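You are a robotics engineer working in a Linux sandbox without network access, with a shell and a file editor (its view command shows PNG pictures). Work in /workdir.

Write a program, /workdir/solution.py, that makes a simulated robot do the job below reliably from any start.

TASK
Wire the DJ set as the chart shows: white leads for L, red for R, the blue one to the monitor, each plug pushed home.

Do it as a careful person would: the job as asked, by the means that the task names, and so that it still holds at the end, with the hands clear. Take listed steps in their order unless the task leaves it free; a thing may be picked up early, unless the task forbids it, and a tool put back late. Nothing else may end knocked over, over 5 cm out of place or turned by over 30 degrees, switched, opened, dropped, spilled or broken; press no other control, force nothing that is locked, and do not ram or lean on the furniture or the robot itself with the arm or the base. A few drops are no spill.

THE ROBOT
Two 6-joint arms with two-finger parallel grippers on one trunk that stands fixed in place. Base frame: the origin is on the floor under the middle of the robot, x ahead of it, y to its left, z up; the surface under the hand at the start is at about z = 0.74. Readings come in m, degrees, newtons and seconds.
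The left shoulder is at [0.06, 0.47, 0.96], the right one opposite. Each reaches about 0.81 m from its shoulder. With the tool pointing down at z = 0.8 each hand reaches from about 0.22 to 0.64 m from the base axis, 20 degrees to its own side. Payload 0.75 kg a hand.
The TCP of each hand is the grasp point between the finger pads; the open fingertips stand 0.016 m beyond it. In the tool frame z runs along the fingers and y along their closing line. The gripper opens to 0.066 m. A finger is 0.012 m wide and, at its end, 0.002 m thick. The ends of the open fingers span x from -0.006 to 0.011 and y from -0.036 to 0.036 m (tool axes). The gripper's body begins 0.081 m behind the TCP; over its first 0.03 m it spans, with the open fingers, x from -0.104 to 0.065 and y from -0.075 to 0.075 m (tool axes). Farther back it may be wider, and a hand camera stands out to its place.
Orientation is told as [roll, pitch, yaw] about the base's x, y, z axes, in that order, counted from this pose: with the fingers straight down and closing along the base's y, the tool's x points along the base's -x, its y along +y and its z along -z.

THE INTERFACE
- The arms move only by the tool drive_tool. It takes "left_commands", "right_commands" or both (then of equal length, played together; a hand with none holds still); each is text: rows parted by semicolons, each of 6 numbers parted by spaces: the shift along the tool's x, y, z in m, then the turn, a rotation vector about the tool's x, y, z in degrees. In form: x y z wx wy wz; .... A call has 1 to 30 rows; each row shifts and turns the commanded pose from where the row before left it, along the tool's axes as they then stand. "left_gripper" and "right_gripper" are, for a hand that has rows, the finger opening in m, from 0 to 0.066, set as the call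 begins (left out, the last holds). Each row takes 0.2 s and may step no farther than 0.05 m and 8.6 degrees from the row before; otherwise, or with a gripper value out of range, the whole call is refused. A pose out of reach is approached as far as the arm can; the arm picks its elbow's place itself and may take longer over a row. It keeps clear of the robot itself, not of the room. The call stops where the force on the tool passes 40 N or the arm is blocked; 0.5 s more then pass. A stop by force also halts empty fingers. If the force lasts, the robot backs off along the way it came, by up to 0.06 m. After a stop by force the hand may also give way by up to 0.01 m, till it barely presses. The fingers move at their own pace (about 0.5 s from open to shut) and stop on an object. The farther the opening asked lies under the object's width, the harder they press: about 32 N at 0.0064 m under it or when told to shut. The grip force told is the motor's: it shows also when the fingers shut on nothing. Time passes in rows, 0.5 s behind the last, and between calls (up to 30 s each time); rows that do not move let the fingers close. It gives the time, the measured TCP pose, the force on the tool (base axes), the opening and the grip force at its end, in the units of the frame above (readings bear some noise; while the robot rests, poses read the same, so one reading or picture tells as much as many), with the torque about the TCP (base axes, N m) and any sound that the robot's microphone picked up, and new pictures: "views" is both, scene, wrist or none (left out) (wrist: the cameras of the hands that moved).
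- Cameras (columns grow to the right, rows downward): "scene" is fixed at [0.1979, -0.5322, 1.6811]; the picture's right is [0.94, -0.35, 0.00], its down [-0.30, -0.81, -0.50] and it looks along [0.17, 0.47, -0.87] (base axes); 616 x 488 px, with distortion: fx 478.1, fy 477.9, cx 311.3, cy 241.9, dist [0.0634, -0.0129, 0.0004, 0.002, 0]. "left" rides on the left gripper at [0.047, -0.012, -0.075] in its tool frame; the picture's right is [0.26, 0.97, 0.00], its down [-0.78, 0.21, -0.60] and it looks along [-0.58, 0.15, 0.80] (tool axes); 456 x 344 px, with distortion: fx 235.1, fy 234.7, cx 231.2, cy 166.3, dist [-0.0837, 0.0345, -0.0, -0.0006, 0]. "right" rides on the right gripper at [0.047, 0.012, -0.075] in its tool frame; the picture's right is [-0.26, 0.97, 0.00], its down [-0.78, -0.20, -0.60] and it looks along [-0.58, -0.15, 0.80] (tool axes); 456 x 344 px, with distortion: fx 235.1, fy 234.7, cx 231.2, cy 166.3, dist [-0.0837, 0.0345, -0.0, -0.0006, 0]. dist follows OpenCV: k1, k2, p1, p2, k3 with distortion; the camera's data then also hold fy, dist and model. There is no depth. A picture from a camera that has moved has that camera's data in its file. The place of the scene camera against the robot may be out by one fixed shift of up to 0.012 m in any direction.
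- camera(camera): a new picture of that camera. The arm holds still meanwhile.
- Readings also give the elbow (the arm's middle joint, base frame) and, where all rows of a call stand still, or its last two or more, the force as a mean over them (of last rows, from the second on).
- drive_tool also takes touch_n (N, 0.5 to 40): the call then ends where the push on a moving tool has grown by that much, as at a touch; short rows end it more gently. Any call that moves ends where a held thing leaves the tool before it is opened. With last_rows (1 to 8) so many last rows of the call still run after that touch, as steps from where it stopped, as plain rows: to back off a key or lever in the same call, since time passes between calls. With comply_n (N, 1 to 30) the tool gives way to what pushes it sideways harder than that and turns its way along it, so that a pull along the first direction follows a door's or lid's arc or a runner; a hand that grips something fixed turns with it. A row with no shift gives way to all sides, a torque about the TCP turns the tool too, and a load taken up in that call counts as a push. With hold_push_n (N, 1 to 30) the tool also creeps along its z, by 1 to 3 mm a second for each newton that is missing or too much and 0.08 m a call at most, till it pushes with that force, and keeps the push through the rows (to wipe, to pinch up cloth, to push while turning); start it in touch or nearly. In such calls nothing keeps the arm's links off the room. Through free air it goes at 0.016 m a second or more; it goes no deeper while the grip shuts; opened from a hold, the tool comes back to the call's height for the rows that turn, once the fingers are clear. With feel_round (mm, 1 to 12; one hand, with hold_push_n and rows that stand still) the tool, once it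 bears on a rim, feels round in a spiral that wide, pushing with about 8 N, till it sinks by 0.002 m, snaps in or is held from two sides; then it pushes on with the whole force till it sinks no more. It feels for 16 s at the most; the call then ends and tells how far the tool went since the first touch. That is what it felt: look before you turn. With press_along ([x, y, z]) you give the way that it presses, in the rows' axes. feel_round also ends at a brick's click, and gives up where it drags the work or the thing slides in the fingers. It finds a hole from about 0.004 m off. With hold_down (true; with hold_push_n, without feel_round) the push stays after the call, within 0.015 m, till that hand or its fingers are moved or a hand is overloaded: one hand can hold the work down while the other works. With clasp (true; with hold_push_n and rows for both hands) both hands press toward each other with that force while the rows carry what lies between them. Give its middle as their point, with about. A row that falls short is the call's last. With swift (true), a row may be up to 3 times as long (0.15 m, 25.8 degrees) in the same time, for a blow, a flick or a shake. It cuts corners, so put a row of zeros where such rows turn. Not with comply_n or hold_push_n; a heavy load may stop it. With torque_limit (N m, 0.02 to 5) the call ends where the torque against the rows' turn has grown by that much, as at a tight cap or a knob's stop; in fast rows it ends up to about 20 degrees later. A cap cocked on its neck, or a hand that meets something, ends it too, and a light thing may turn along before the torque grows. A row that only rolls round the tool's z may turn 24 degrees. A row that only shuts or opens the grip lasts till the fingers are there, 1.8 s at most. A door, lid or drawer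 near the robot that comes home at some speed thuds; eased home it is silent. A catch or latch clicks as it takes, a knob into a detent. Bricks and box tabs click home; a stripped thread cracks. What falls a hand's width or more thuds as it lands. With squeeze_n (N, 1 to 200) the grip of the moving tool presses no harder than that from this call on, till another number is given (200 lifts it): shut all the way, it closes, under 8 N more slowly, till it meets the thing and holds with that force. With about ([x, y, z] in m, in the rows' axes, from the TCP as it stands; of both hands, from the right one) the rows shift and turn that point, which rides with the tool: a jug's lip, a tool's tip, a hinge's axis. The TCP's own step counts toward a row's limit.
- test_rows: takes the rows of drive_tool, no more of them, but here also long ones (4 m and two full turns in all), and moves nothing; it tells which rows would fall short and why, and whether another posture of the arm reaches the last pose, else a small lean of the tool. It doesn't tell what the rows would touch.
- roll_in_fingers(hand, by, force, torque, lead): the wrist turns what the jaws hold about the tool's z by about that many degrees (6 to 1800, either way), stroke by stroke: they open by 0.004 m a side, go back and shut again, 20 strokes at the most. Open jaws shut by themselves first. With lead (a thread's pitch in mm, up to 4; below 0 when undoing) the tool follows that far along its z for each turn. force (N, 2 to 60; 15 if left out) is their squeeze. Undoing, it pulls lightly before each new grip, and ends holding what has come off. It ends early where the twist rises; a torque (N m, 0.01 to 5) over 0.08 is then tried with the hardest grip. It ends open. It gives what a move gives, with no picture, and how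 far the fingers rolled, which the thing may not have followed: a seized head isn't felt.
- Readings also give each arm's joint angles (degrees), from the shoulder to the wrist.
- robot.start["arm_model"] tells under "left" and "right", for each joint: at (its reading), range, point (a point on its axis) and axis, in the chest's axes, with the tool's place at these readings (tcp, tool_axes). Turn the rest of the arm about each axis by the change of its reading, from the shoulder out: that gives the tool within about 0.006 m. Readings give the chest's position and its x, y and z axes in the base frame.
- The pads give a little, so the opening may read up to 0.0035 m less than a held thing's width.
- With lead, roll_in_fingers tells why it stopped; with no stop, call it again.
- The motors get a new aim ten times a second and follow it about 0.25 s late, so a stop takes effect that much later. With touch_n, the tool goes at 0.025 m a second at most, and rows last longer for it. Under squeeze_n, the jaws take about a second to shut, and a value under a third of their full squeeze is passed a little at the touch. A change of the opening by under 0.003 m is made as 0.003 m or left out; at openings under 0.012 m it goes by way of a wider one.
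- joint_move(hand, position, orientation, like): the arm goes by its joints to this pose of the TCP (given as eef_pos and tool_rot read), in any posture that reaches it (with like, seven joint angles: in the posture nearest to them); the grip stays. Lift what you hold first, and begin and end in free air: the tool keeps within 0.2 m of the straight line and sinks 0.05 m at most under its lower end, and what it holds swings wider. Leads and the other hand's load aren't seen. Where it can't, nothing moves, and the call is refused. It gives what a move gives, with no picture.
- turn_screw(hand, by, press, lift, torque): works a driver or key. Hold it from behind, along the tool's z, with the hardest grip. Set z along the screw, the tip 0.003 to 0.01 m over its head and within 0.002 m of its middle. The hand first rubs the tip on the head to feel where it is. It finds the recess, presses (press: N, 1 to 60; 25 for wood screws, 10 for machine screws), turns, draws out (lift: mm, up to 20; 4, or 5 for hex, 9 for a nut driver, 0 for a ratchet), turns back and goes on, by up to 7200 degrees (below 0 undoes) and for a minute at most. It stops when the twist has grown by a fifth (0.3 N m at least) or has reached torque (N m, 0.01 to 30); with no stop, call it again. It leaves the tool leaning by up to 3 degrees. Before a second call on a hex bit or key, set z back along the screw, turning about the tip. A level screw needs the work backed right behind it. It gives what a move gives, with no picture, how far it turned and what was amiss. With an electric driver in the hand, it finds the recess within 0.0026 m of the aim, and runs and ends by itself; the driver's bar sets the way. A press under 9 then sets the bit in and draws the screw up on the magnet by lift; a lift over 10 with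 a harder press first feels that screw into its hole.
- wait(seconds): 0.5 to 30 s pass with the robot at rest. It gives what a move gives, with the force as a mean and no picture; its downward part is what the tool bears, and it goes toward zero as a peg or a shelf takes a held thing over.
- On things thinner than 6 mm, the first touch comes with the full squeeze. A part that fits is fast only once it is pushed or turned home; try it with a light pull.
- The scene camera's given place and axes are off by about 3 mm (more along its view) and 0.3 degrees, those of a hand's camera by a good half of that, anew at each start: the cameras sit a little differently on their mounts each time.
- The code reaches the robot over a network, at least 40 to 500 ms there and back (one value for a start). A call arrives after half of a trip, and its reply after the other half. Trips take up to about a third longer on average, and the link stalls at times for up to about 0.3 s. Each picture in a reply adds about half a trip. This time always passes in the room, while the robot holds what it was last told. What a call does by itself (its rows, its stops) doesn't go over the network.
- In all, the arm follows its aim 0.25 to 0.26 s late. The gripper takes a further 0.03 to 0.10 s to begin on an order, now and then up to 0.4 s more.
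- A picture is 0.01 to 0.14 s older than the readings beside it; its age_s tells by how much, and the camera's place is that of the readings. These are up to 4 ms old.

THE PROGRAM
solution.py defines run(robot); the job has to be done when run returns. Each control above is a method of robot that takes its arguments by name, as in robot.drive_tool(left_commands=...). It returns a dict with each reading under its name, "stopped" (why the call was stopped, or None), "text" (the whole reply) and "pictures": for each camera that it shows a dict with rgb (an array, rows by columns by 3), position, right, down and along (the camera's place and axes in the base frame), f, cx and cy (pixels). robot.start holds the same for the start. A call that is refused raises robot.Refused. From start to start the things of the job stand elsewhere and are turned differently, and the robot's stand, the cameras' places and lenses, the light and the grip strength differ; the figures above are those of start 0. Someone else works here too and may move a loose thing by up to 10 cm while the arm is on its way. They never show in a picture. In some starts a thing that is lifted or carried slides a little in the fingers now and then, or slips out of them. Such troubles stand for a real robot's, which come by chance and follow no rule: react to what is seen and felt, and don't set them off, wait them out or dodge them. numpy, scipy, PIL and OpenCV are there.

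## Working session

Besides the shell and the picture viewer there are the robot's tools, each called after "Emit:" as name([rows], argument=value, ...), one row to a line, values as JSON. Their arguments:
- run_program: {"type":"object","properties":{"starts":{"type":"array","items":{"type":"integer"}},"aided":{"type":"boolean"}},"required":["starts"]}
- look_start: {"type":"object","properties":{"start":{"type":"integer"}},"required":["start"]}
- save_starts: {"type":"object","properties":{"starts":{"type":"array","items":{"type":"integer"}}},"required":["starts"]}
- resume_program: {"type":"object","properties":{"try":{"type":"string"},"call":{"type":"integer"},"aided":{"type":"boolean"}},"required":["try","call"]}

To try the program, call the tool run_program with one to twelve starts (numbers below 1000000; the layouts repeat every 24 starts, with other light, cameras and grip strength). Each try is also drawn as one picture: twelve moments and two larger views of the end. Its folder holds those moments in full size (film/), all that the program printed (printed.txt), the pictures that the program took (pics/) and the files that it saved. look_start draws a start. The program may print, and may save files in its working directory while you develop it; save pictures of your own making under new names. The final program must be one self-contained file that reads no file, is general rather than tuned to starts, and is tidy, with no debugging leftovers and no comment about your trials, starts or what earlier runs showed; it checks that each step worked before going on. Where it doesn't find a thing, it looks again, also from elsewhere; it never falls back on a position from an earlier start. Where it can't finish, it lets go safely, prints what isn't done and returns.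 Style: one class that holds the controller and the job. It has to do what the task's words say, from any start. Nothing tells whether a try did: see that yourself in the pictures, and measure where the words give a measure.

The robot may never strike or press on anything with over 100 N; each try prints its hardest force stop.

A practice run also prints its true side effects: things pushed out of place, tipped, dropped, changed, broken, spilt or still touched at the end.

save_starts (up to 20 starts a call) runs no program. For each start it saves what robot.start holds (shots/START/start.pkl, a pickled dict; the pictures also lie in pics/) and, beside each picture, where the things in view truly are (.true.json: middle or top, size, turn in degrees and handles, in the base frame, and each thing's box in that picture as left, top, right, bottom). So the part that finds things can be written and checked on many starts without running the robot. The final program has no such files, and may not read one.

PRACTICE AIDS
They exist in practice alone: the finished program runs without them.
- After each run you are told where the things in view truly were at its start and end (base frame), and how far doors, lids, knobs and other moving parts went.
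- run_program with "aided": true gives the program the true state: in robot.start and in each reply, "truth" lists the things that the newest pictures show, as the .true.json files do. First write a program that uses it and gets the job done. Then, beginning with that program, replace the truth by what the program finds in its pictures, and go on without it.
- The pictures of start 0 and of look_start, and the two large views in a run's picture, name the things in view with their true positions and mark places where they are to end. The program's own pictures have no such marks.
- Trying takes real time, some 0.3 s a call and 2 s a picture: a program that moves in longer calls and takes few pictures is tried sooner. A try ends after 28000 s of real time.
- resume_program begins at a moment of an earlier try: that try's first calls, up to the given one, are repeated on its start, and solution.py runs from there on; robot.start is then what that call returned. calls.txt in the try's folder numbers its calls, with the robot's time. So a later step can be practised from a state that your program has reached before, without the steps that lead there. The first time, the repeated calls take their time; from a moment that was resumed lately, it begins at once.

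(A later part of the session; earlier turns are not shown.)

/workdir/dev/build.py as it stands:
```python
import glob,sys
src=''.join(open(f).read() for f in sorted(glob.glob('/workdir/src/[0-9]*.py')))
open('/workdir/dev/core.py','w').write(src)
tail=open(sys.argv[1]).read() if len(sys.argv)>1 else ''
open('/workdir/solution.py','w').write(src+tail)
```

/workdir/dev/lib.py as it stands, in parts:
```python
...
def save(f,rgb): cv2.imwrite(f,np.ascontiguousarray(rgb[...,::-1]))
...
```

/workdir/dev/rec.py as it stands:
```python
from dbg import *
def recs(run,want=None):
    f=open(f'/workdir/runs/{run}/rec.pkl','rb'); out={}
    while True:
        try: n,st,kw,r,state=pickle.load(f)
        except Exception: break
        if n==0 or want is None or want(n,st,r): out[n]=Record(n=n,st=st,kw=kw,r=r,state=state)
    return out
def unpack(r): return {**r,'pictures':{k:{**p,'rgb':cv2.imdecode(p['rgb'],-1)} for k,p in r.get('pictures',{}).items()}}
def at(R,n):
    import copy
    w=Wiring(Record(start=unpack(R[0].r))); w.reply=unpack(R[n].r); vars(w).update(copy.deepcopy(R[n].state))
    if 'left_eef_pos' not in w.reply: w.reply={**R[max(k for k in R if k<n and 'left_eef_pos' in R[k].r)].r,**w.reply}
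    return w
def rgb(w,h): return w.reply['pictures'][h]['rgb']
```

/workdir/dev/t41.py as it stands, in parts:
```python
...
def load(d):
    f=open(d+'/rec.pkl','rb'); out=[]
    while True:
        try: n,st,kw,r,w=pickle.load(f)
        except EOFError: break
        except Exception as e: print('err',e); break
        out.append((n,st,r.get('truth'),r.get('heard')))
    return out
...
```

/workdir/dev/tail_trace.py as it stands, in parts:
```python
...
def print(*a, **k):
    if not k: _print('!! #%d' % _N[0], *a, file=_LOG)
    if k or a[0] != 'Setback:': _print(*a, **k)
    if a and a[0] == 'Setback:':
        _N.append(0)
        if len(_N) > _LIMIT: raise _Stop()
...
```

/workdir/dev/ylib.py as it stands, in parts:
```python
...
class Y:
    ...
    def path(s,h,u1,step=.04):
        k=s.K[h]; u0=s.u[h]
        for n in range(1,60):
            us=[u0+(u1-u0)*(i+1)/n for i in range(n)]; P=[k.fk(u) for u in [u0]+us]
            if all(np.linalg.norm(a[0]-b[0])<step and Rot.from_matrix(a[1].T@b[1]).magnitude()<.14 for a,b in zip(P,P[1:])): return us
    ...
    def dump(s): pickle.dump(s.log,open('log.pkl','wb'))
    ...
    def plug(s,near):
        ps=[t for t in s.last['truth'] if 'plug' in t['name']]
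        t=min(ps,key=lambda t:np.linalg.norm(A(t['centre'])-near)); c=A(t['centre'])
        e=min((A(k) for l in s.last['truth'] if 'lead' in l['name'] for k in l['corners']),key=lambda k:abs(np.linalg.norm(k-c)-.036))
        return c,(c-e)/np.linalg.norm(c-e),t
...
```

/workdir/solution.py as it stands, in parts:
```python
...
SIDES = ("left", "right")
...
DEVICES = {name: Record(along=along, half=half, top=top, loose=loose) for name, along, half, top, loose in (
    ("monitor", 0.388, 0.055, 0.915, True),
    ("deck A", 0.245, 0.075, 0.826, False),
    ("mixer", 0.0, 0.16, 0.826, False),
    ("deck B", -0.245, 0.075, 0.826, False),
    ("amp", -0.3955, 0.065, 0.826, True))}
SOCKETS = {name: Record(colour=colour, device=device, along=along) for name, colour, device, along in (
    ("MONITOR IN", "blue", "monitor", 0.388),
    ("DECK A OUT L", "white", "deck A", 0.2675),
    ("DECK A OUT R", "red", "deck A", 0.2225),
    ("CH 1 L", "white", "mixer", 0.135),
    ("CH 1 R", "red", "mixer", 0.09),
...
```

```bash
cd /workdir/dev; cat > t43.py <<'EOF'
import pickle,glob,sys,numpy as np,re
sys.path.insert(0,'..')
from solution import *
from multiprocessing import Pool
def work(d):
    f=open(d+'/rec.pkl','rb'); out=[]; snapped=False; seq=[]
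    while True:
        try: n,st,kw,r,w=pickle.load(f)
        except Exception: break
        if 'line_up' in st: snapped=False
        if r.get('heard'): snapped=True
        if w is None: continue
        seq.append((n,st,snapped,r.get('truth'),w,{h:r.get(h+'_eef_pos') for h in SIDES}))
    for i,(n,st,sn,t,w,pos) in enumerate(seq):
        if 'push_home' in st and t:
            for h,a in w['arms'].items():
                if a.held:
                    name=a.held.plug.socket; S=SOCKETS[name]
                    y=w['devices'][S.device].centre[1]+S.along-DEVICES[S.device].along
                    def find(t): return [x['centre'][0] for x in t or [] if x['name']==S.colour+' plug' and abs(x['centre'][1]-y)<.015 and abs(x['centre'][2]-.785)<.003]
                    now=find(t); later=[v for s in seq[i+1:] for v in find(s[3])]
                    out.append((d[-7:],n,name,sn,now,later[:1],later[-1:]))
    return out
with Pool(4) as p: rows=sum(p.map(work,sorted(glob.glob('../runs/039_*')+glob.glob('../runs/037_*'))),[])
pickle.dump(rows,open('t43.pkl','wb'))
from collections import Counter
def rel(v): 
    if not v: return None
    x=round(v[0]*1000); return x-min((468,518,568),key=lambda f:abs(f-x))
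for dev in ('mixer','deck','amp','monitor'):
    for sn in (True,False):
        print(dev,sn,sorted(Counter((rel(r[4]),rel(r[5]),rel(r[6])) for r in rows if SOCKETS[r[2]].device.startswith(dev) and r[3]==sn).items(),key=lambda k:-k[1]))
EOF
python3 t43.py | cut -c1-1200
```

```text
mixer True [((0, 0, 0), 165), ((None, None, None), 66), ((-1, -1, -1), 35), ((-1, -1, 0), 27), ((-2, -2, -1), 10), ((None, 0, 0), 7), ((-2, -2, -2), 7), ((None, -1, -1), 2), ((-1, 0, -1), 1), ((None, 0, -1), 1), ((-2, -1, -1), 1), ((-2, -1, 0), 1), ((-3, -2, -2), 1)]
mixer False [((None, None, None), 220), ((-12, -11, 0), 67), ((-13, -12, 0), 55), ((-11, -10, 0), 32), ((-12, -12, 0), 31), ((-3, 0, 0), 25), ((-2, 0, 0), 20), ((-4, 0, 0), 18), ((-12, -11, -1), 17), ((-13, -13, 0), 16), ((-13, -12, -1), 16), ((-11, -11, 0), 16), ((-14, -13, 0), 15), ((None, 0, 0), 14), ((-12, -10, 0), 12), ((-13, -11, 0), 11), ((-5, 0, 0), 10), ((-11, -8, 0), 10), ((-7, -3, 0), 9), ((-11, -6, 0), 9), ((-8, -5, 0), 9), ((-10, -7, 0), 9), ((-9, -6, 0), 8), ((-6, 0, 0), 8), ((-14, -12, 0), 8), ((-10, -4, 0), 8), ((-11, -9, 0), 7), ((-11, -9, -1), 7), ((-5, -2, 0), 7), ((-11, -7, 0), 7), ((-7, -4, 0), 7), ((-10, -9, 0), 7), ((-6, -3, 0), 7), ((-9, -6, -1), 6), ((-3, -1, -1), 6), ((-10, -8, 0), 6), ((-15, -13, 0), 6), ((-10, -10, 0), 6), ((-12, -12, -1), 6), ((-4, -4, 0), 6), ((-10, -5, 0), 5), ((-4, -1, -1), 5), ((-14, -12, -1), 5), ((None, -1, -1), 5), ((-4, -1, 0), 5), ((-3, -1, 0), 5), ((-10, -6, 0), 5), ((-6, -2, 0), 5), ((-14, -13, -1), 5), ((-6, -3, -1), 4), ((-11, -8, -1), 4), ((-11, -4, 0), 4), ((-7, -2, 0), 4), ((-11, -5, 0), 4), ((-5, -1, -1), 4), ((-13, -12, -2), 4), ((-11, -3, 0), 4), ((-8, -3, 0), 4), ((-11, -11, -1), 3), ((-8, -4, -1), 3), ((-13, -13, -1
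deck True [((0, 0, 0), 71), ((-1, -1, -1), 53), ((None, None, None), 36), ((-1, -1, 0), 6), ((-1, -1, -2), 4), ((-6, -6, -6), 4), ((-2, -1, -2), 2), ((-2, -2, -4), 2), ((-3, -3, -3), 2), ((-1, 0, 0), 1), ((0, -1, -1), 1)]
deck False [((None, None, None), 132), ((-12, -11, 0), 16), ((-12, -12, -1), 15), ((-13, -12, 0), 13), ((-11, -10, 0), 13), ((-2, 0, 0), 13), ((-12, -11, -1), 12), ((-12, -12, 0), 12), ((-13, -12, -1), 9), ((-5, 0, 0), 9), ((-11, -11, 0), 8), ((-11, -10, -1), 7), ((-5, -1, -1), 7), ((-14, -13, 0), 7), ((-3, 0, 0), 7), ((-12, -10, -1), 6), ((-13, -13, 0), 6), ((-13, -11, 0), 6), ((-6, -1, -1), 5), ((-11, -9, 0), 5), ((-12, -10, 0), 5), ((-10, -9, 0), 5), ((-5, -2, 0), 4), ((-7, -2, 0), 4), ((-9, -6, 0), 4), ((-10, -6, -1), 3), ((-14, -12, -1), 3), ((-10, -5, -1), 3), ((-10, -3, 0), 3), ((-4, 0, 0), 3), ((-10, -10, -1), 3), ((-4, -1, -1), 3), ((-11, -7, 0), 3), ((-13, -11, -1), 3), ((-10, -7, 0), 3), ((-10, -10, 0), 3), ((-10, -5, 0), 3), ((-10, -1, -1), 3), ((-13, -13, -1), 3), ((-11, -5, 0), 3), ((-11, -11, -1), 3), ((-11, -7, -1), 3), ((-9, -5, 0), 3), ((-13, -12, -2), 2), ((-9, -7, -2), 2), ((-17, -16, -6), 2), ((-9, -7, 0), 2), ((-7, -5, 0), 2), ((-10, -8, -1), 2), ((-8, -6, -1), 2), ((-14, -12, 0), 2), ((-4, -1, 0), 2), ((-14, -11, 0), 2), ((-7, -6, 0), 2), ((-14, -14, 0), 2), ((-12, -8, 0), 2), ((-6, -6, 0), 2), ((-6, -5, 0), 2), ((-8, -5, -1), 2), ((-15, -13, -1), 2), ((-3, -
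amp True [((None, None, None), 34), ((0, 0, 0), 22), ((-1, -1, -1), 11), ((None, 0, 0), 8), ((-1, -1, -2), 2), ((-1, 0, 0), 2), ((None, 18, 18), 2), ((None, -1, -1), 2), ((None, -22, -22), 2), ((-2, -1, -1), 1)]
amp False [((None, None, None), 121), ((None, 0, 0), 24), ((-10, -10, 0), 7), ((None, -1, -1), 7), ((-12, -11, 0), 6), ((-12, -11, -1), 5), ((-11, -10, 0), 5), ((None, -22, -22), 5), ((-10, -9, 0), 4), ((-2, 0, 0), 4), ((-3, 0, 0), 4), ((None, 18, 18), 4), ((-8, -6, 0), 3), ((-12, -10, 0), 3), ((-13, -12, 0), 3), ((-12, -12, 0), 3), ((-14, -12, -1), 2), ((-11, -9, -1), 2), ((-9, -8, -1), 2), ((-3, -1, -1), 2), ((-11, -10, -1), 2), ((-8, -6, -1), 2), ((-14, -12, 0), 2), ((-4, 0, 0), 2), ((-11, -11, -1), 2), ((-5, -1, -1), 2), ((-11, -9, 0), 2), ((-9, -8, 0), 2), ((-6, -4, 0), 2), ((-4, -2, 0), 2), ((-7, -3, 0), 2), ((-10, -7, 0), 2), ((-6, -5, 0), 2), ((-9, -7, 0), 2), ((-12, -8, 0), 2), ((-8, -3, 0), 2), ((-12, -12, -11), 2), ((-11, -11, -11), 2), ((-13, -13, -14), 2), ((-7, -7, -1), 2), ((-14, -14, 0), 2), ((-8, -3, -1), 1), ((-10, -8, -1), 1), ((-6, -3, -1), 1), ((-14, -12, -2), 1), ((-12, -12, -2), 1), ((-12, -9, -2), 1), ((-9, -7, -2), 1), ((-7, -5, -2), 1), ((-5, -2, -2), 1), ((-2, -1, -2), 1), ((-9, -4, 0), 1), ((16, 16, 0), 1), ((16, 17, 0), 1), ((17, 18, 0), 1), ((18, -23, 0), 1), ((-23, -16, 0), 1), ((-16, -16, 0), 1), ((-16, -13, 0), 1), ((-13, -10, 0), 1), ((-10, -11, 0)
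monitor True [((-1, -1, -1), 13), ((0, 0, 0), 10), ((-8, -8, -8), 3), ((-15, -15, -15), 2), ((-23, -23, -23), 2), ((-2, -2, -2), 2), ((-5, -5, -5), 2), ((-11, -11, -11), 2), ((12, 12, 12), 2), ((22, 22, 22), 2), ((-9, -8, -8), 1), ((-2, -1, -1), 1)]
monitor False [((-14, -13, 0), 4), ((-13, -12, 0), 3), ((-13, -12, -1), 3), ((-12, -9, -1), 2), ((-6, -4, -1), 2), ((-4, -1, -1), 2), ((-12, -12, -6), 2), ((-18, -18, -1), 2), ((-12, -11, -1), 2), ((-4, 0, 0), 2), ((-9, -7, -1), 2), ((-7, -5, -1), 2), ((-5, -3, -1), 2), ((-3, -1, -1), 2), ((-13, -13, 0), 2), ((-6, -1, -1), 2), ((-12, -11, 0), 2), ((-3, 0, 0), 2), ((-12, -12, -1), 2), ((-10, -10, -10), 2), ((-23, -23, -8), 2), ((-9, -6, -1), 1), ((-18, -16, -8), 1), ((-16, -13, -8), 1), ((-13, -12, -8), 1), ((-12, -9, -8), 1), ((-55, -54, -6), 1), ((-54, -53, -6), 1), ((-53, -43, -6), 1), ((-43, -31, -6), 1), ((-31, -31, -6), 1), ((-31, -20, -6), 1), ((-20, -20, -6), 1), ((-20, -12, -6), 1), ((1, 1, -1), 1), ((1, 2, -1), 1), ((2, 2, -1), 1), ((2, 10, -1), 1), ((10, 22, -1), 1), ((22, 22, -1), 1), ((22, -18, -1), 1), ((-21, -18, -15), 1), ((-18, -16, -15), 1), ((-16, -15, -15), 1), ((-11, -10, -1), 1), ((-10, -8, -1), 1), ((-8, -6, -1), 1), ((-4, -2, -1), 1), ((-12, -12, 0), 1), ((-12, -4, 0), 1), ((-15, -13, -1), 1), ((-11, -9, -1), 1), ((-14, -12, -1), 1), ((-5, -5, -1), 1), ((17, 17, -23), 1), ((17, 20, -23), 1), ((20, 23, -23), 1), ((23, -23, -23), 1), ((-13, -6, 0), 1), ((-6, 0,
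```

```bash
cd /workdir/dev; cat > insp.py <<'EOF'
import sys,glob,json,os,re
from PIL import Image, ImageDraw
import numpy as np
d='../runs/%s_start%s'%(sys.argv[1],sys.argv[2])
fs=sorted(glob.glob(d+'/pics/*.png'),key=lambda f:int(os.path.basename(f).split('_')[0]))[-int(sys.argv[3]):]
W=6; H=(len(fs)+W-1)//W
out=Image.new('RGB',(260*W,200*H))
for i,f in enumerate(fs):
    im=Image.open(f).convert('RGB').resize((260,196)); ImageDraw.Draw(im).text((2,2),os.path.basename(f),fill=(255,255,0)); out.paste(im,(260*(i%W),200*(i//W)))
out.save('../v/a.png'); print(open(fs[-3][:-4]+'.json').read())
EOF
python3 insp.py 040 110 18
```

```text
{"position": [0.44, -0.2888, 0.8862], "right": [0.1621, 0.9851, 0.0578], "down": [0.528, -0.1362, 0.8383], "along": [0.8336, -0.1053, -0.5421], "f": 235.1, "cx": 231.2, "cy": 166.3, "fy": 234.7, "dist": [-0.0837, 0.0345, -0.0, -0.0006, 0], "model": "radial", "age_s": 0.083}
```

View /workdir/v/a.png

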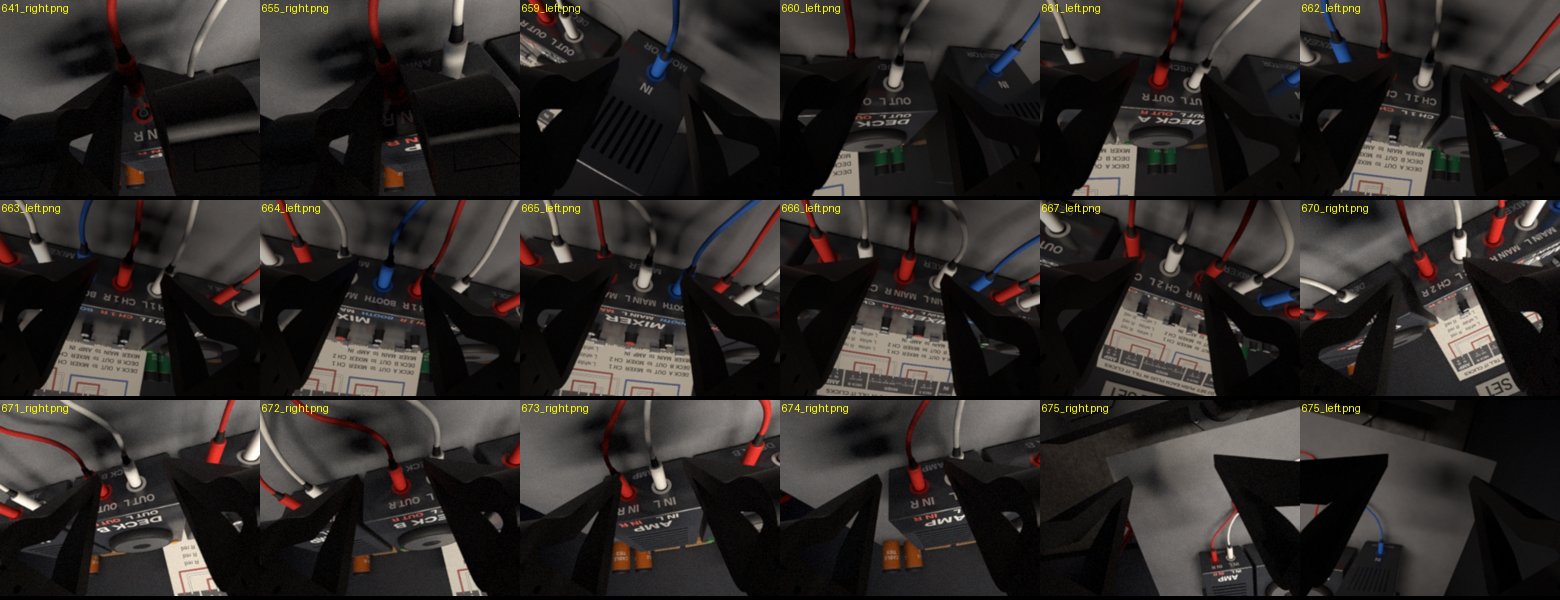

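```bash
cd /workdir/dev; cat > insp2.py <<'EOF'
import sys,glob,json,os,re
from PIL import Image, ImageDraw
import numpy as np
starts=sys.argv[2].split(','); S=112
out=Image.new('RGB',(S*14,S*len(starts)))
for j,s in enumerate(starts):
    d='../runs/%s_start%s'%(sys.argv[1],s)
    fs=sorted(glob.glob(d+'/pics/*.png'),key=lambda f:int(os.path.basename(f).split('_')[0]))[-16:-2]
    for i,f in enumerate(fs):
        im=Image.open(f).convert('RGB').crop((195,95,275,175)).resize((S,S),Image.LANCZOS)
        a=np.asarray(im)/255.; a=(a/np.percentile(a,99.5)).clip(0,1)**0.65
        im=Image.fromarray((a*255).astype('uint8'))
        if i==0: ImageDraw.Draw(im).text((2,2),s,fill=(255,255,0))
        out.paste(im,(S*i,S*j))
out.save('../v/a.png')
EOF
python3 insp2.py 040 100,101,102,103,104,105,106,107,108,109,110,111
```

```text
(no output)
```

View /workdir/v/a.png

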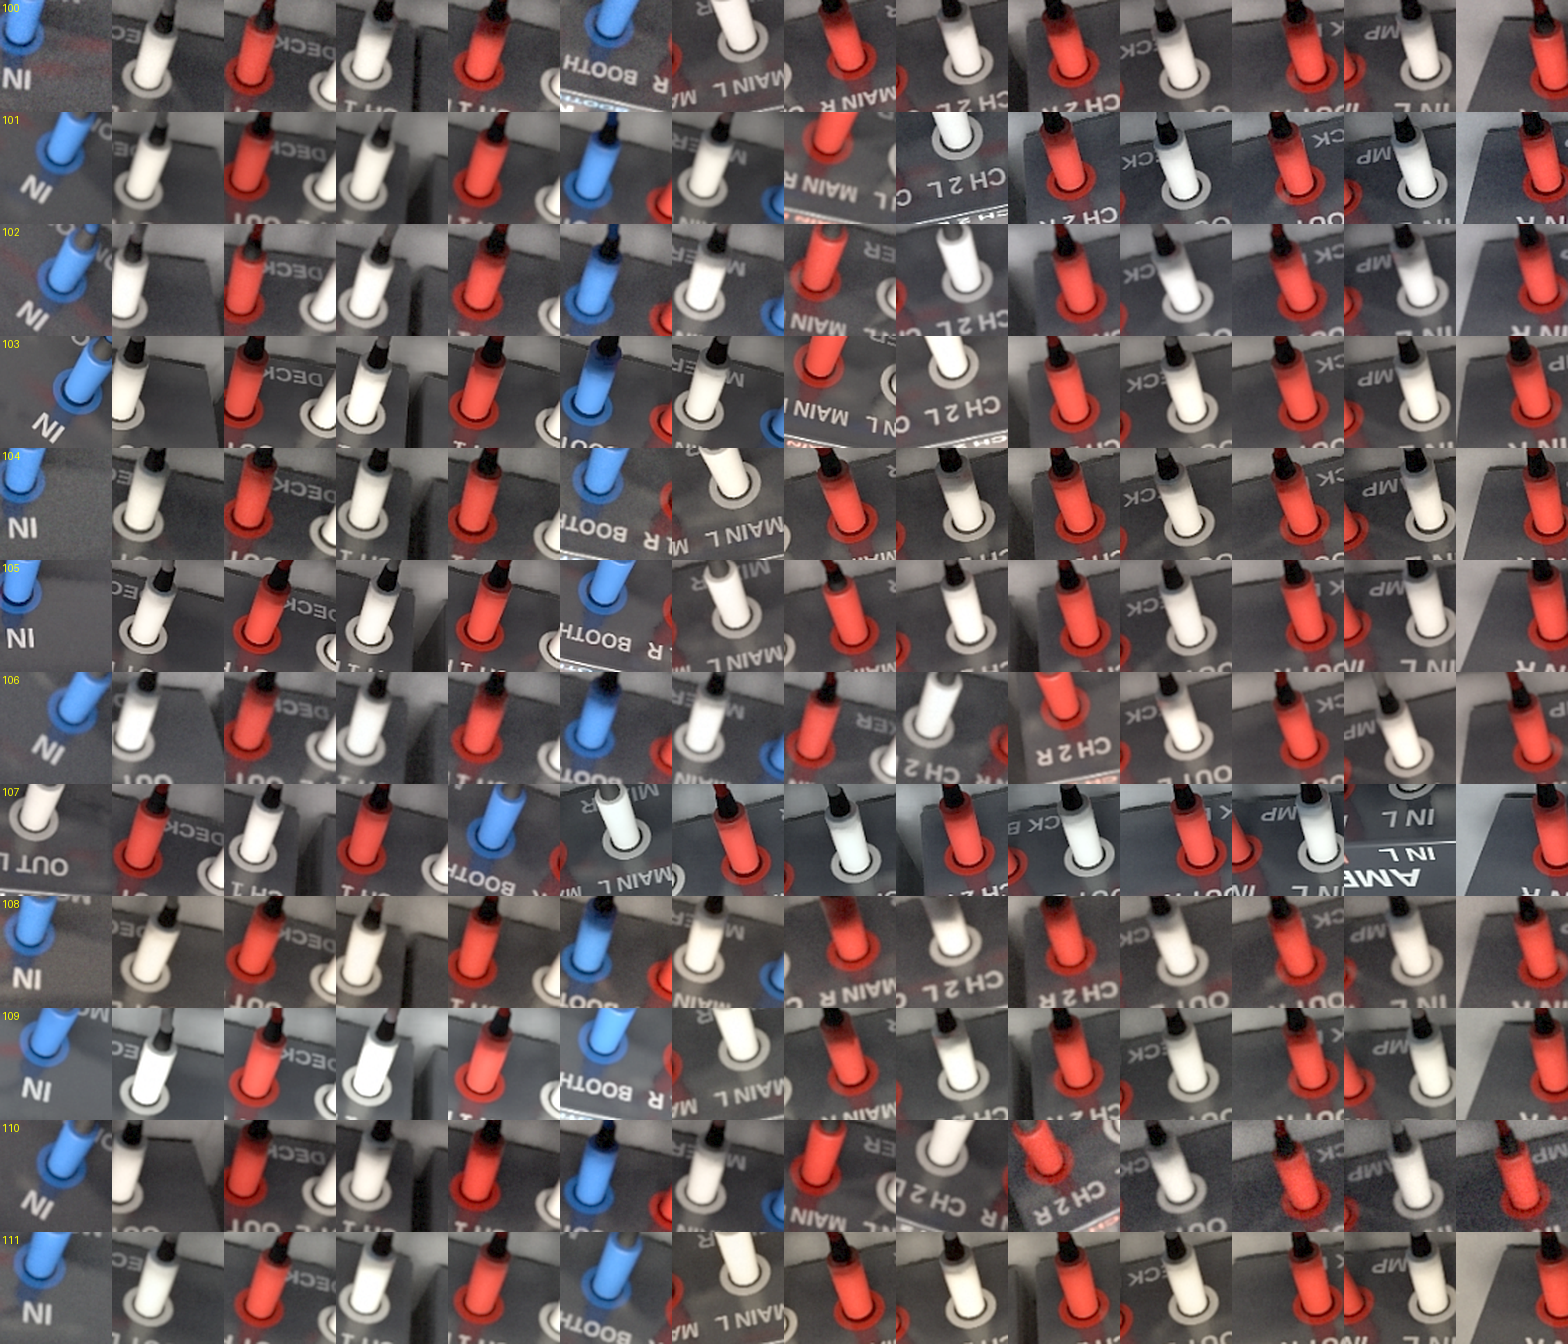

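```bash
cd /workdir/runs; for s in 108 109 111; do echo == $s; cat 040_start$s/printed.txt | cut -c1-200; grep -v "drive_tool$" 040_start$s/calls.txt | head -8; ls 040_start$s/film; done; head -3 040_start109/calls.txt; ls 040_start109/pics | head -5; cat ../src/10_motion.py | sed -n 120,330p
```

```text
== 108
Setback: a white plug is out of reach
Setback: stopped in row 10 (left hand): the force on the tool passed its limit at 40 N (the readings are from after the stop); the commanded pose is now the measured one
Setback: a plug slipped out of the right hand
Setback: the plug in MAIN R is not seen
Setback: the plug has come out of MAIN R
All plugs are home.
1 0.9 s joint_move
2 1.9 s joint_move
269 855.8 s joint_move
411 1200.5 s joint_move
480 1387.9 s joint_move
00_0s.png
01_82s.png
02_133s.png
03_226s.png
04_368s.png
05_572s.png
06_796s.png
07_1096s.png
08_1355s.png
09_1669s.png
10_1950s.png
11_2397s.png
== 109
Setback: a white plug is out of reach
Setback: stopped in row 10 (right hand): the arm was blocked (hand on something outside); the commanded pose is now the measured one
Setback: stopped in row 9 (right hand): the arm was blocked; the commanded pose is now the measured one
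All plugs are home.
1 0.8 s joint_move
2 1.6 s joint_move
48 156.5 s joint_move
282 811.2 s joint_move
298 852.5 s joint_move
549 1361.8 s joint_move
00_0s.png
01_68s.png
02_123s.png
03_181s.png
04_280s.png
05_395s.png
06_610s.png
07_839s.png
08_1033s.png
09_1210s.png
10_1492s.png
11_1667s.png
== 111
Setback: the fingers did not get a white plug alone
All plugs are home.
1 0.8 s joint_move
2 1.6 s joint_move
22 83.2 s joint_move
00_0s.png
01_68s.png
02_112s.png
03_171s.png
04_245s.png
05_345s.png
06_484s.png
07_673s.png
08_924s.png
09_1082s.png
10_1268s.png
11_1479s.png
1 0.8 s joint_move
2 1.6 s joint_move
3 4.5 s drive_tool
000_left.json
000_left.png
000_right.json
000_right.png
000_scene.json
            sag, play = self.slack(side, q)
            commands.append(q + sag + play * lead)
            before = q
        return commands, run

    def rows(self, side, commands):
        """The commands as (row text, command) pairs, each within the limits of a row."""
        rows, last = [], self.arms[side].command
        place, rotation = self.forward(side, last)
        waiting = list(np.clip(commands, *self.arms[side].stops))
        while waiting:
            new_place, new_rotation = self.forward(side, waiting[0])
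            shift, twist = rotation.T @ (new_place - place), turn_of(rotation.T @ new_rotation) / DEG
            if norm(shift) > 0.049 or norm(twist) > 8.4:
                waiting.insert(0, (last + waiting[0]) / 2)
                continue
            last, place, rotation = waiting.pop(0), new_place, new_rotation
            rows.append((" ".join(f"{v:.6f}" for v in (*shift, *twist)), last))
        return rows

    def send(self, commands, opening=None, look=False, **options):
        """Play joint commands on one or both arms; True if nothing stopped them."""
        rows = {side: self.rows(side, c) for side, c in commands.items()}
        count = max(map(len, rows.values()))
        for side, own in rows.items():
            own += [("0 0 0 0 0 0", own[-1][1])] * (count - len(own))
            if opening is not None:
                self.arms[side].opening = options[side + "_gripper"] = opening
        for first in range(0, count, 30):
            parts = {side: own[first:first + 30] for side, own in rows.items()}
            texts = {side + "_commands": ";".join(text for text, _ in part) for side, part in parts.items()}
            if look and first + 30 >= count:
                options["views"] = "wrist"
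            self.reply = self.robot.drive_tool(**texts, **options)
            self.snapped |= "snap" in str(self.reply.get("heard"))
            for side, part in parts.items():
                rebased = any(words in self.reply["text"] for words in ("measured one", side + " hand out of reach"))
                self.arms[side].command = self.joints(side) if rebased else part[-1][1]
                self.arms[side].adrift |= rebased or bool(self.reply["stopped"])
            if self.reply["stopped"]:
                return False
        return True

    def move(self, goals, step=0.04, **options):
        """Move one or both tools through poses in free air, learning the joints' sag and play."""
        plans = {side: self.lead_ahead(side, self.route(side, poses, step)) for side, poses in goals.items()}
        arrived = self.send({side: plan[0] + plan[0][-1:] for side, plan in plans.items()}, **options)
        for side, (_, run) in plans.items():
            self.check_grip(side)
            if not arrived:
                raise RuntimeError(self.reply["stopped"])
            arm, q = self.arms[side], self.joints(side)
            (sag, play), sense = self.slack(side, q), np.sign(run) * (np.abs(run) > 0.25 * DEG)
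            surprise = arm.command - q - sag - play * sense
            if np.abs(surprise).max() > 5 * DEG:
                arm.command, arm.adrift = q, True
            surprise = np.clip(surprise, -0.6 * DEG, 0.6 * DEG) * np.abs(sense) * (not arm.adrift)
            arm.sag += 0.35 * surprise
            arm.play = np.clip(arm.play + 0.2 * surprise * sense, 0.4 * PLAY, 2.5 * PLAY)

    def feel(self, side, poses, step, **options):
        """Move a tool through poses where it may touch something."""
        commands, _ = self.lead_ahead(side, self.route(side, poses, step))
        if not self.send({side: commands + commands[-1:]}, **options):
            raise RuntimeError(self.reply["stopped"])
        self.check_grip(side)

    def grip(self, side, opening, **options):
        self.send({side: [self.arms[side].command] * 3}, opening, **options)

    def check_grip(self, side):
        if self.arms[side].held and self.reply[side + "_opening"] < 0.004:
            raise RuntimeError("a plug slipped out of the %s hand" % side)

    def anchor(self, side):
        """Command the present pose outright, since rows only add to what was commanded before."""
        arm = self.arms[side]
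        place, rotation = self.forward(side, arm.command)
        angles = Rotation.from_matrix(rotation @ FINGERS_DOWN).as_euler("xyz", degrees=True)
        self.reply = self.robot.joint_move(hand=side, position=place.tolist(), orientation=angles.tolist(),
                                           like=self.reply[side + "_joint angles"])
        arm.adrift = "measured one" in self.reply["text"]
        if arm.adrift:
            arm.command = self.joints(side)
```

```bash
cd /workdir/runs; sed -n 262,305p 040_start109/calls.txt | awk '{printf "%s:%s%s ", $1,$2,($4=="drive_tool"?"":" "$4)}'; echo; ls 040_start109/pics | grep png | sort -n | awk -F_ '$1>265 && $1<345' | tr '\n' ' '; ls 040_start109/pics | sort -n | tail -2; wc -l 040_start109/calls.txt; cat ../dev/resume.py; cat ../dev/tail_resume.py
```

```text
262:758.9 263:760.0 264:761.2 265:762.4 266:766.8 267:771.1 268:772.1 269:773.7 270:776.3 271:778.5 272:780.4 273:782.5 274:788.6 275:793.4 276:795.0 277:797.0 278:803.0 279:805.4 280:808.9 281:810.4 282:811.2 joint_move 283:814.1 284:815.7 285:816.9 286:819.5 287:824.1 288:826.0 289:828.0 290:834.4 291:838.6 292:840.5 293:842.8 294:844.1 295:846.5 296:850.2 297:851.8 298:852.5 joint_move 299:855.0 300:856.6 301:858.0 302:860.5 303:863.9 304:865.8 305:867.9 
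266_left.png 267_left.png 268_left.png 281_left.png 284_left.png 284_right.png 285_left.png 285_right.png 287_left.png 287_right.png 289_right.png 290_right.png 293_right.png 294_right.png 295_right.png 296_right.png 314_right.png 317_left.png 317_right.png 318_left.png 318_right.png 319_left.png 319_right.png 321_right.png 323_right.png 326_right.png 334_left.png 334_right.png 335_left.png 335_right.png 336_left.png 336_right.png 338_right.png 340_right.png 343_right.png 761_right.json
761_right.png
700 040_start109/calls.txt
# resume.py RUN n [steps]: solution.py that goes on from call n of a recorded run
from rec import *
import sys,base64,zlib,subprocess
run,n=sys.argv[1],int(sys.argv[2]); steps=int(sys.argv[3]) if len(sys.argv)>3 else 120
R=recs(run,lambda k,st,r: k in (n,n+1))
def plain(o):
    if isinstance(o,Record): return ('R',{k:plain(v) for k,v in vars(o).items()})
    if isinstance(o,dict): return {k:plain(v) for k,v in o.items()}
    if isinstance(o,np.ndarray): return ('A',o.tolist())
    if isinstance(o,np.generic): return o.item()
    if isinstance(o,tuple): return ('T',[plain(v) for v in o])
    return o
s0={k:v for k,v in R[0].r.items() if k not in('truth','text')}; s0['pictures']={h:{k:v for k,v in p.items() if k!='rgb'} for h,p in s0['pictures'].items()}
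blob=base64.b64encode(zlib.compress(repr((plain(s0),plain({**R[n+1].state,"checks":R[n].state["checks"],"plugs":R[n].state["plugs"]}))).encode())).decode()
t=open('tail_trace.py').read().replace("    w = _W[0] = Wiring(_Proxy(robot))\n    try: w.wire()\n",f'''    import base64, zlib
    def back(o):
        if isinstance(o, tuple): return Record(**back(o[1])) if o[0] == 'R' else np.array(o[1]) if o[0] == 'A' else tuple(back(v) for v in o[1])
        return {{k: back(v) for k, v in o.items()}} if isinstance(o, dict) else o
    s0, st = map(back, eval(zlib.decompress(base64.b64decode({blob!r}))))
    for p in s0['pictures'].values(): p['rgb'] = np.zeros((2, 2, 3), np.uint8)
    w = _W[0] = Wiring(_Proxy(Record(start=s0, Refused=robot.Refused)))
    w.robot._r = robot; w.reply = robot.start
    for key in ('arms', 'plugs'):
        for k, v in st.pop(key).items(): vars(getattr(w, key)[k]).update(vars(v))
    vars(w).update(st)
    try:
        w.let_go(); w.survey(False)
        for _ in range({steps}):
            if w.attempt(w.step) is False: break
''')
open('tail_resume.py','w').write(t); subprocess.run(['python3','build.py','tail_resume.py'])


# ======== development tracer (not part of the program) ========
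import copy, inspect as _inspect, pickle, time, traceback, os
_LOG = open('log.txt', 'w', buffering=1); _REC = open('rec.pkl', 'wb'); _W = [None]; _N = [0]
np.set_printoptions(suppress=True, linewidth=250, precision=1)
def _say(*a): print(*a, file=_LOG)
def _mm(v): return np.round(np.asarray(v, float) * 1000, 1)
def _light(w):
    return copy.deepcopy(dict(arms=w.arms, devices=w.devices, state=w.state, plugs=w.plugs, checks=w.checks))
def _pack(r):
    r = dict(r); r['pictures'] = {k: {**p, 'rgb': cv2.imencode('.png', p['rgb'], [cv2.IMWRITE_PNG_COMPRESSION, 1])[1]} for k, p in r.get('pictures', {}).items()}
    return r
class _Proxy:
    def __init__(s, robot):
        s._r = robot; s.start = robot.start; s.Refused = robot.Refused
        pickle.dump((0, 'start', None, _pack(robot.start), None), _REC)
    def __getattr__(s, name):
        def call(**kw):
            st = [f.function for f in _inspect.stack(0)[1:] if f.function in vars(Wiring) and f.function not in ('send', 'wire', 'connect', 'attempt', 'step', 'next_plug', 'plug_in', 'press')][::-1]
            r = getattr(s._r, name)(**kw); _N[0] += 1
            hs = [h for h in SIDES if h + '_commands' in kw] or [kw.get('hand', kw.get('camera', 'left'))]
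            _say(f"#{_N[0]} t{r.get('clock')} {'>'.join(st)}", *[f"{h[0]}{_mm(r[h+'_eef_pos'])} F{np.round(r[h+'_wrist_force']).astype(int)} o{r[h+'_opening']*1000:.1f}" for h in hs if h + '_eef_pos' in r],
                 'PIC' * bool(r.get('pictures')), 'HEARD ' + str(r['heard']) if r.get('heard') else '', 'STOP ' + r['stopped'][:170] if r.get('stopped') else '',
                 *[l[:200] for l in r['text'].split('\n') if (':' not in l[:45] or 'short' in l and 'stopped' not in l) and 'joints allow' not in l])
            pickle.dump((_N[0], '>'.join(st), kw, _pack(r), _light(_W[0])), _REC); _REC.flush()
            return r
        return call
def _wrap(name, after):
    f = getattr(Wiring, name)
    def g(self, *a, **k):
        out = f(self, *a, **k)
        try: after(self, out, *a, **k)
        except Exception: _say('trace error', name, traceback.format_exc(limit=1))
        return out
    setattr(Wiring, name, g)
def _moved(w, out, goals, *a, **k):
    for h, poses in goals.items():
        p, R = w.pose(h); e = p - poses[-1][0]; r = turn_of(R @ poses[-1][1].T) / DEG
        if norm(e) > .004 or norm(r) > 1.5 or os.environ.get('ALLERR'): _say('     err', h[0], _mm(e), r, 'sag', w.arms[h].sag / DEG, 'play', w.arms[h].play / DEG)
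_wrap('move', _moved)
_wrap('calibrate', lambda w, o, v: _say('  CAL', o, *[w.arms[h].offset / DEG for h in SIDES], *[_mm(w.arms[h].mount_shift) for h in SIDES], _mm(w.devices['mixer'].centre) if w.devices else ''))
_AB = dict(zip(SOCKETS, 'MON aL aR 1L 1R BOO mL mR 2L 2R bL bR pL pR'.split()))
def _pl(p): return _AB[p.socket] + (f":{p.centre[0]*1000:.0f},{p.centre[1]*1000:.0f},{heading_of(p.axis)/DEG:.0f}" if p.centre is not None else '') + '?' * (not p.seen)
_wrap('note', lambda w, o, v, c=COLOURS, were=None: _say('  NOTE', ' '.join(_pl(p) for p in w.loose() if p.colour in c)))
_wrap('prepare', lambda w, o: _say('== PAIRS', ' '.join(_pl(p) for p in w.loose()), 'mixer', _mm(w.devices['mixer'].centre)))
_wrap('next_plug', lambda w, p, l: _say('== NEXT #%d' % _N[0], _pl(p), 'tug' if p.balks > 1 or not p.seen else 'draw' if w.to_draw(p) else 'ease %.2f' % w.plan(p, p.socket).ease + (',%s:%.1f' % (_AB[w.blocking(p).plug.socket], w.blocking(p).harm) if w.blocking(p).harm > .25 else ''), 'missing', *[_pl(q) for q in l if not q.seen]))
_wrap('follow', lambda w, o, p: _say('== LAID', _pl(p), 'mate', _pl(w.plugs[MATE[p.socket]])))
_wrap('free_spot', lambda w, o, *a: _say('  spot', _mm(o[:2]), o[2]))
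def _held(w, o, v):
    h = w.arms[v.side].held; _say('  held', o, _mm(h.centre), 'tilt %.1f yaw %.1f' % (np.arctan2(h.axis[2], -h.axis[0]) / DEG, h.axis[1] / DEG), 'tip', _mm(h.centre + h.axis * PIN_TIP), 'share %.2f' % max(_S[-16:])); _S.clear()
_wrap('measure_held', _held)
_W.append(0); _W.append(0)
_S = []
def _fp(w, o, *a, **k):
    if k.get('shaded'): _S.append(o.share)
_wrap('fit_plug', _fp)
def _fr(w, o, *a, **k): _W[2] = o.share
_wrap('fit_ring', _fr)
_wrap('refine', lambda w, o, n, v, *a: _say('  ring', n, o, _mm(w.socket(n)[0]), '%.1f' % (heading_of(w.socket(n)[1]) / DEG), 'share %.2f' % _W[2], len(v)))
def _tip(w, o, side, name, *a):
    if w.arms[side].held:
        g, m = w.tip_offset(side, name); _say('  tip gap', _mm(g), 'miss', _mm(m), *(['force', str(a[1])] if len(a) > 1 else ['->', o]))
for _n in ('line_up', 'enter', 'push', 'push_home'): _wrap(_n, _tip)
_wrap('plug_in', lambda w, o, s, n: _say('== RESULT', n, w.state[n], 'device', _mm(w.devices[SOCKETS[n].device].centre)))
_wrap('locate', lambda w, o, n, v: _say('  locate', n, o, _mm(w.socket(n)[0]), '%.0f' % (heading_of(w.socket(n)[1]) / DEG)))
_wrap('inspect', lambda w, o, n, v: _say('== INSPECT', n, w.state[n], 'gap', None if o is None else _mm(o)))
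_print = print
def print(*a, **k):
    if not k: _print('!! #%d' % _N[0], *a, file=_LOG)
    if k or a[0] != 'Setback:': _print(*a, **k)
    if a and a[0] == 'Setback:':
        _N.append(0)
        if len(_N) > _LIMIT: raise _Stop()
class _Stop(BaseException): pass
_LIMIT = 10
def run(robot):
    import base64, zlib
    def back(o):
        if isinstance(o, tuple): return Record(**back(o[1])) if o[0] == 'R' else np.array(o[1]) if o[0] == 'A' else tuple(back(v) for v in o[1])
        return {k: back(v) for k, v in o.items()} if isinstance(o, dict) else o
    s0, st = map(back, eval(zlib.decompress(base64.b64decode('eJztmltvG8kRhf+K3rQLWELfL3mzNwl2kawdGM6TYRhciZYYU6JAUrEXC/33fNWX4fBmy44D+CHehSTO9Mz0nK4651Q1f/jjdLVe3N1NL0//dPJ8cTt9cnJ6MV9cvOejOld8mk/frd9Op+/e3i1WHHytzm3UTzipszNPTvS5sj6/6QPXi8X87XKxriO9jCs/1DDiw3K2Wr99t1heTGXQmToPT0746WSYG4bdLG6mt+s2QvkyROn2axi1uJvezm6v6mRD6IevljNeaTk8hcn2U/9azG7XJ5Pbq/m0vI7T8nxdfpYXjnn4M2WZPCP88MDp/LfFh/py2sUsA23WBQfjjAxbzq6udwGzghQz1zr4ApkxcTN2jFmFo4GmN2N2UCvTKz/0ud2M2gatrJIquKrRrfYxq8f3QVPDuV3UvDmXd07ys6JmBtRyQZsRo2eOYfMVC+u1LrCZUAZeXE9X6xMwm61ni9vxS6r6Jjlshk0+1nm81sMY18OsvHv53E/KwTFi6o3c6W52sb5flvuQBBfT22n5azSDH06fntZLU7Zl0kmnsoDZavPmx/5646HZqVjfz+YKThl3ufgwuiOnTfCpjIu2jg9GuzJ0Ml+U1RluabRKJSaSq6kSk/Vl6DuGBV9i9/TiIx8sgWzlw+98MERullG/t2Fy5pI42nq1YF3LKpO3oFSj6d8sLqdzLjtdTi5nk/mpTPNq+nZVc8vqhxEUhyE0KdbJa2VSWYScDiNovM91vUNoM2uvuw2i4KArMeicatZk7Q9j6EOu5KFDDb+kghkwNNYXhigYGqslrCuGOoQCW8HQWHce9zCUGSZZRH5b15iq/lQqPBZDZR8axxyF0BpXnqKTtoKg1u1tdyCU6PIuNQzromoY4AiEtpJ5jg3BI1EIguWW2qfQEXTfFYL+QSCcLG/e9oF/bACdrBvbS3CRJd6P+L5lgCmU73Ll/MqrcF5h3NdnOvpCH/Kr0IxWrtxgh2Hkb1NHpj5y/9J6wIRDIwo7CeOWB0uOFm2sPKFcak8bjm4msH9Iu5oaqFRJa5NMPWFyKrRqfB1gYmw3trEygc7G1jM+DmfqCVsdQNRlrpOPs1WfakP1TPcJhGDL3WKTyx02Vp8cd1Y+l/fhfH0vo/KRK5Sy7eYqpRY/qcw4869MdTWfXVbp+OtkvsLtPPaXXLy+uBscUAeiPjkWbSpCPkjT2UabbP3dF64cGM7WBamT7UfK5Oukt6m1hrGIayz6q+NIgKvg2yLBokIMU/G7iuKzcRjrTdCeHQjk3WMYB92dQw3lEHyL5djuyoL4esr2YLZNdrRrZ4zrZ3yTBO0rr/oYj8Wz3sRjqjwYtLXH4/n4wP6xnq7yFo5dAv0NwZG7CdZ2FB7fLqZHJrXGYagm9VBUV2ru4Zo2riv3bBvmugnueGj+D0Lafwhrr8aE/cPpy1M5vppd3a5GSqHbYrQfZ9t/FpWQemZ0yeszS7BllSEOi/6oXCJCo185I2HWWQRVV/lTTmlnfDQxQ4u5WLRjl5tI4RNNSBYltAcHyrsfuhx51MFl51IKDr8lDGdRMGIUnFSEVozYskPXGgnyFLkyRx+SMPKBB1ckrhf388vpctvvVYlgqUb/QjPYctW9VAFbl/jsI6+rg1XOxhidzCKYwJNMwhdk+G96pkp+WSX0hthEJuJCrA5hsawVheFZyeVkuKNLwlGn15Pby62nYfcVHpBySuFiggreFXBJDmeVvDnuBp/QnyjWhRTSnllE522zdfPGeT0MajY5WdbEumsWVwL4L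FCB4Kd5GFEQCYV+34qMPFUWSW8SUUVmF4yV/22ODbw6WpuEbBrxpUEkFW9cjmmbvNy43aSO9qSY9lY1Xqt35iNvAXxR+S5rMm3qpOAigUG8vWl26P625sorecMNgo7IZVrUKBoE+921Mc7yL0I4Jinf0jGWJ2YSAACiLaZ8g5kYyZSl4HCZeG8XxcjaE3uAo4xN9QE+BrmrlueGlBu7iwMlQvD08jOXNzKEq/ae6FDJ8eCqpR5nGa1zPEXbHMwgljw6U1ZRBgVypZVX3I8oS1QvOQaYSm6RlAmEpCR04ocHpgLU4t271XS76jE6GdxMUE5HShNr2woYLZMEhsRErK8lkIo8mrdi3hC0cw1QHpSIgeQdRYU3nc7JEEIxEcZAG6seqSC3DDpE7xzvYDYL+HZ1PXu3PTkJfyYRyGbyOzrdCzKoWRFeQOKtL7cuk9aWxSVICBhOZT2+OyXuduHJbchB6wLvjrPLnY6VrGQ2PmjWTopBNwSlJj6CsKLxpLSt3DK52p6z9YoV9AGySFVRq2ol+DQHTrvk/SBhsIYjDJWElnZNSBSBz3tH41hUHtYOAzzE4zRLRmAzw0F/CAtHJhNGEECs1cjdfPL79syIJigqB5dgCR5aV0QLBZLDQlLEgWkPoxzHOxBJ8DKrFRryIghEGwlI0Nt2lPgAepWJTCIotKNktJecIbK8Fy4r07pY3NzsMF1OcCBMAl3CbDXWgISQDIQKAWREFyjbIScIyMKorG5z7cQ+MWb5z2F2iqYAvWahYgQQErw4iMxAquOILpDcpq7d5HJZQ66ZgdP9ltD1dN47gg/bJeZBXd6R5a0f/xflR4my2N2Q8+eEmJs7REfWsjRU7HmCuJOkHOFKSqAyoQuxDZJHvFSCpPaV2GTLJUYRSnpPif25JdqlBkQaLdRTdfHMnRt5IQ/tK48j0GMdJh8cSwVYZPYndBil1iyvAAQwhSzyOakJ0yQ4E2qIdkeHyassYjuUeLwrhh2FC8IxIxEWkkqUqGL4c2lw8SxehqT2Zk+ESSAPF/pWa9TbFu7WUXx4N+Iy5WwLDaE55nMSTMZpEjfEgJNxVUcgVVFlZA/crGt+GwUmi7EZ2gXozOmxApdeTozcD50KcJZ2XYIl21MgIyIOJTcJ9vJBXtTDSWmQYGFQrBNYqxZr6AUHAQsDJ6JaRQA0BU8PZMIZeqhYsUbiU0gvm5mDMl2EOQ4vYU/wK12ECTbpI/EXQnNMhAuFY2y8zQg8jiSUJmstj5PNcp9iGUKnW0WsslrIvZcJN/RIUImXjJYRgaoVxMZrZCcitiJzpWtbis4It7CUosNEdTguw01YuZrCCA5F/NMgSIggOccchWu0GpQSheGxLK1MVLcG51EdJhBwdWK8EDBlReXP/HkIODaO4k9wqKZlXTNCxCBrJhIeifnDQszNEhpGLBXW7O7PBXENSKz4I4K5oyfUYQR+wSO2FbAkPpfAZ4ANBUShOAiG181i+ALBNBhwFBBmJgvFgZQxx4QYBU3iMsiMoDFYNSsc2GLzY4pUDGRXE2K0M2heladBBx364vCxKVo00+Suz8RhMFyDB4XMvkyJBYfsRDOgQ0wfadta+B56wkMjxPC37EIY6adFfDKTkiDsNseIY/JiyaAGjEvZEMLca5AkTKAt390aA3C42HLSD2GPX6XI0hS6nP57dtG2L24Wt7P1YjkS6Ivp7Xo5HeNPgoYk0yfnWa5YVcLDaaXecphol1xtTcABSogzwkytc3w9nVzWGZW42VkHL83rxWp4hWIaLqcX70+efnJSQo6UbqWWgGxrXwfqIuXgFQEqW1PnJNaHOIBCGe+/dk43s4/TT+Mkpg4FkUT2pveIWMcktS7ekOc7X/Umik+DAWAuEt7uTkrVDdSDsDz73BwouYlD1Fu19jT2hzQFGUDBGbYmksQ20oD7RCXy4yYwubn79NOlr0nWiEf3sZY1zlB3Y47ApvfLeHgSHyIVnrF7b/+4JXko5nCyrptvv754/surFy9Pfnkubf7rxc1Umvx//stPfzt5evLin69O/n7k+Mvx8Z9+PtHbI8uRrTHPXrx49fP4wK9Pf3m+fVE5sntjs3djsz2mTOrZZrLTm7v17zsnti54+us/TnYf3Y5txj0UQr2/Wu3DNFjyxcX7IrDj04Xv5ot7CfnT3+b35e77K474SEsAEhYKLh0XltxLOS0FqPhH1r4121F3gh39YVErN7SG6YbqEW2L54KOMUKhWiu0HC7EyhhpGfb+PDU01JmMlK2Y5Xq/1XQqYvlqeS9cuFrc1+Kjk+N8MrvcnL6YtNPt6wvr5aywoljay+Xkg/wtu1G/Tebvy1ZRYYGVbHf3j+sKrCr2HCIuH0qq7ITePtZbA7bQ/nA9Wx+B26HOwWsEmuQ2FW1SP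orGBwReOhINbMgGo9Fq9QNgS2pqcXVkYZL2mK+b5YoiHmIXZ4x/7x0LHVhPSugo7ZvWnPs6sLfD+Qjs9hvA/vJzsL/chn05vTwMOhU97hGnRXhLrZJqI1RMPsGHMzJYnRbjEo1SBZiIHzkCu3yZw3MttzQina1YscV44r5Ijty+fKGkJKd80EWCY/rfBLn+WrQHvtzHuZ16dGCrJC8oegQGdTMD6cTeoSfUE9IHCj2yA+6fIhBb2vecd2gE50klgl1xovltTwGaQv+wZVmuVrn3wKKUktiwJI0DVPELMO4fj4HsRiCrR4Gsj4B8OJjbqUeGMTIq3WF+gLTOrRtGqYVFLR1HcG+7+hHTj73Dh0pldAjk1uGDoyHsJL0APLce9mcI7mxKAdUrA3EfNkofzUvf031DmPUXw3wglruu76NczzxaEL0U69IAwWAF1XuOzvlEUciLJxNDrXipMqP0hq1YVnz1YUnETGZp2wapsVX/GkrZfJFut05SbfVWLD4TIbBU94Atyvy9wTy4pQPuo556LGWg/VqaMBgD2U1q+Sztd7ylNK/K5kPjDA2JyxfG4I7ey9zDWUpva2QfQZxLcL2JhHt3STxtwsK06peiExZBglFKIv27i+bBgh6B+bGkYRPlMXjCGIrkNS3OkuwoGGm9RNn3SF38qMR9MLJxYw6JX/nuJybQptJKsG19csLXwbzC6FB3Z2bZNkqeUle6lG2D6XvCeDD1B4nZfIn6Gdm4oUySTQTptzSULeltHCEpzeBuo4MYBDki7vcYNct3bGXBkE3Z4Mg9lqEkTHl2ZV+td3LwMg4qkk01uOm7o4yhVDqC82Nj2eEXPEVIirJd2Noq0pERM62lwRdV6hjLvjW/KNMP04UXOimeTLZhaqshlV3iIF3/zK/OFTgW+B2WZrnw0PbbmTjzLeDdqTuPWOZnX1ipSMPQiq9wnoyPtd1lpGaTzQhqC3gjhoE3cNCke5JvZh2J6ICuJWoQLoZkkmsqGKWr6qz0IFX/mjfeI0m3mYgOskhjwDvAA+IN4scBHkeAu0cBbseA613AP1GjPPuiGkWsVdl+xWRJW6fmNvEo7V7MA8LXS5To5EsMKCZw92+97rJ0kv0H2F1RUDK0WY4EaVNr8wSSw/dCHGuTpfWf4Bph8f+mEt+rig9F+lcXh6OGyT7ow8lH+4+IlZbveFCHB5Vs34qzUctOPfYMEgnN6CX59gskTpzCEcdIm+ygFIGI5HsVfZsnl68VoKksoh+++uUkIeCnIPsXVDXfWftj1Ic6CvWjPQg0gj8AHnw10LbvcSiqOSxILtv/daMsyjY7Xs1JZ1rrQzhLqUlI46TF6vXaUHpIskkoK0BS9ND2NlE0icWDUULrkn5z5v46kKWxd3E9vXh/oLOnnuw1oHYOvWyHhgp++NDP9HpIjU378GF0vRlfb4YzO7Kyc6iPGqWk2g4b9fDw438AWmZDAw=='))))
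    for p in s0['pictures'].values(): p['rgb'] = np.zeros((2, 2, 3), np.uint8)
    w = _W[0] = Wiring(_Proxy(Record(start=s0, Refused=robot.Refused)))
    w.robot._r = robot; w.reply = robot.start
    for key in ('arms', 'plugs'):
        for k, v in st.pop(key).items(): vars(getattr(w, key)[k]).update(vars(v))
    vars(w).update(st)
    try:
        w.let_go(); w.survey(False)
        for _ in range(120):
            if w.attempt(w.step) is False: break
    except _Stop: _print('stopped', sum(v in ('home', 'checked') for v in w.state.values()), 'home')
    except Exception:
        _say(traceback.format_exc()); raise
    _say('== END', w.state)
    try: w.let_go(); w.tour(SURVEYS[0])
    except Exception: pass
```

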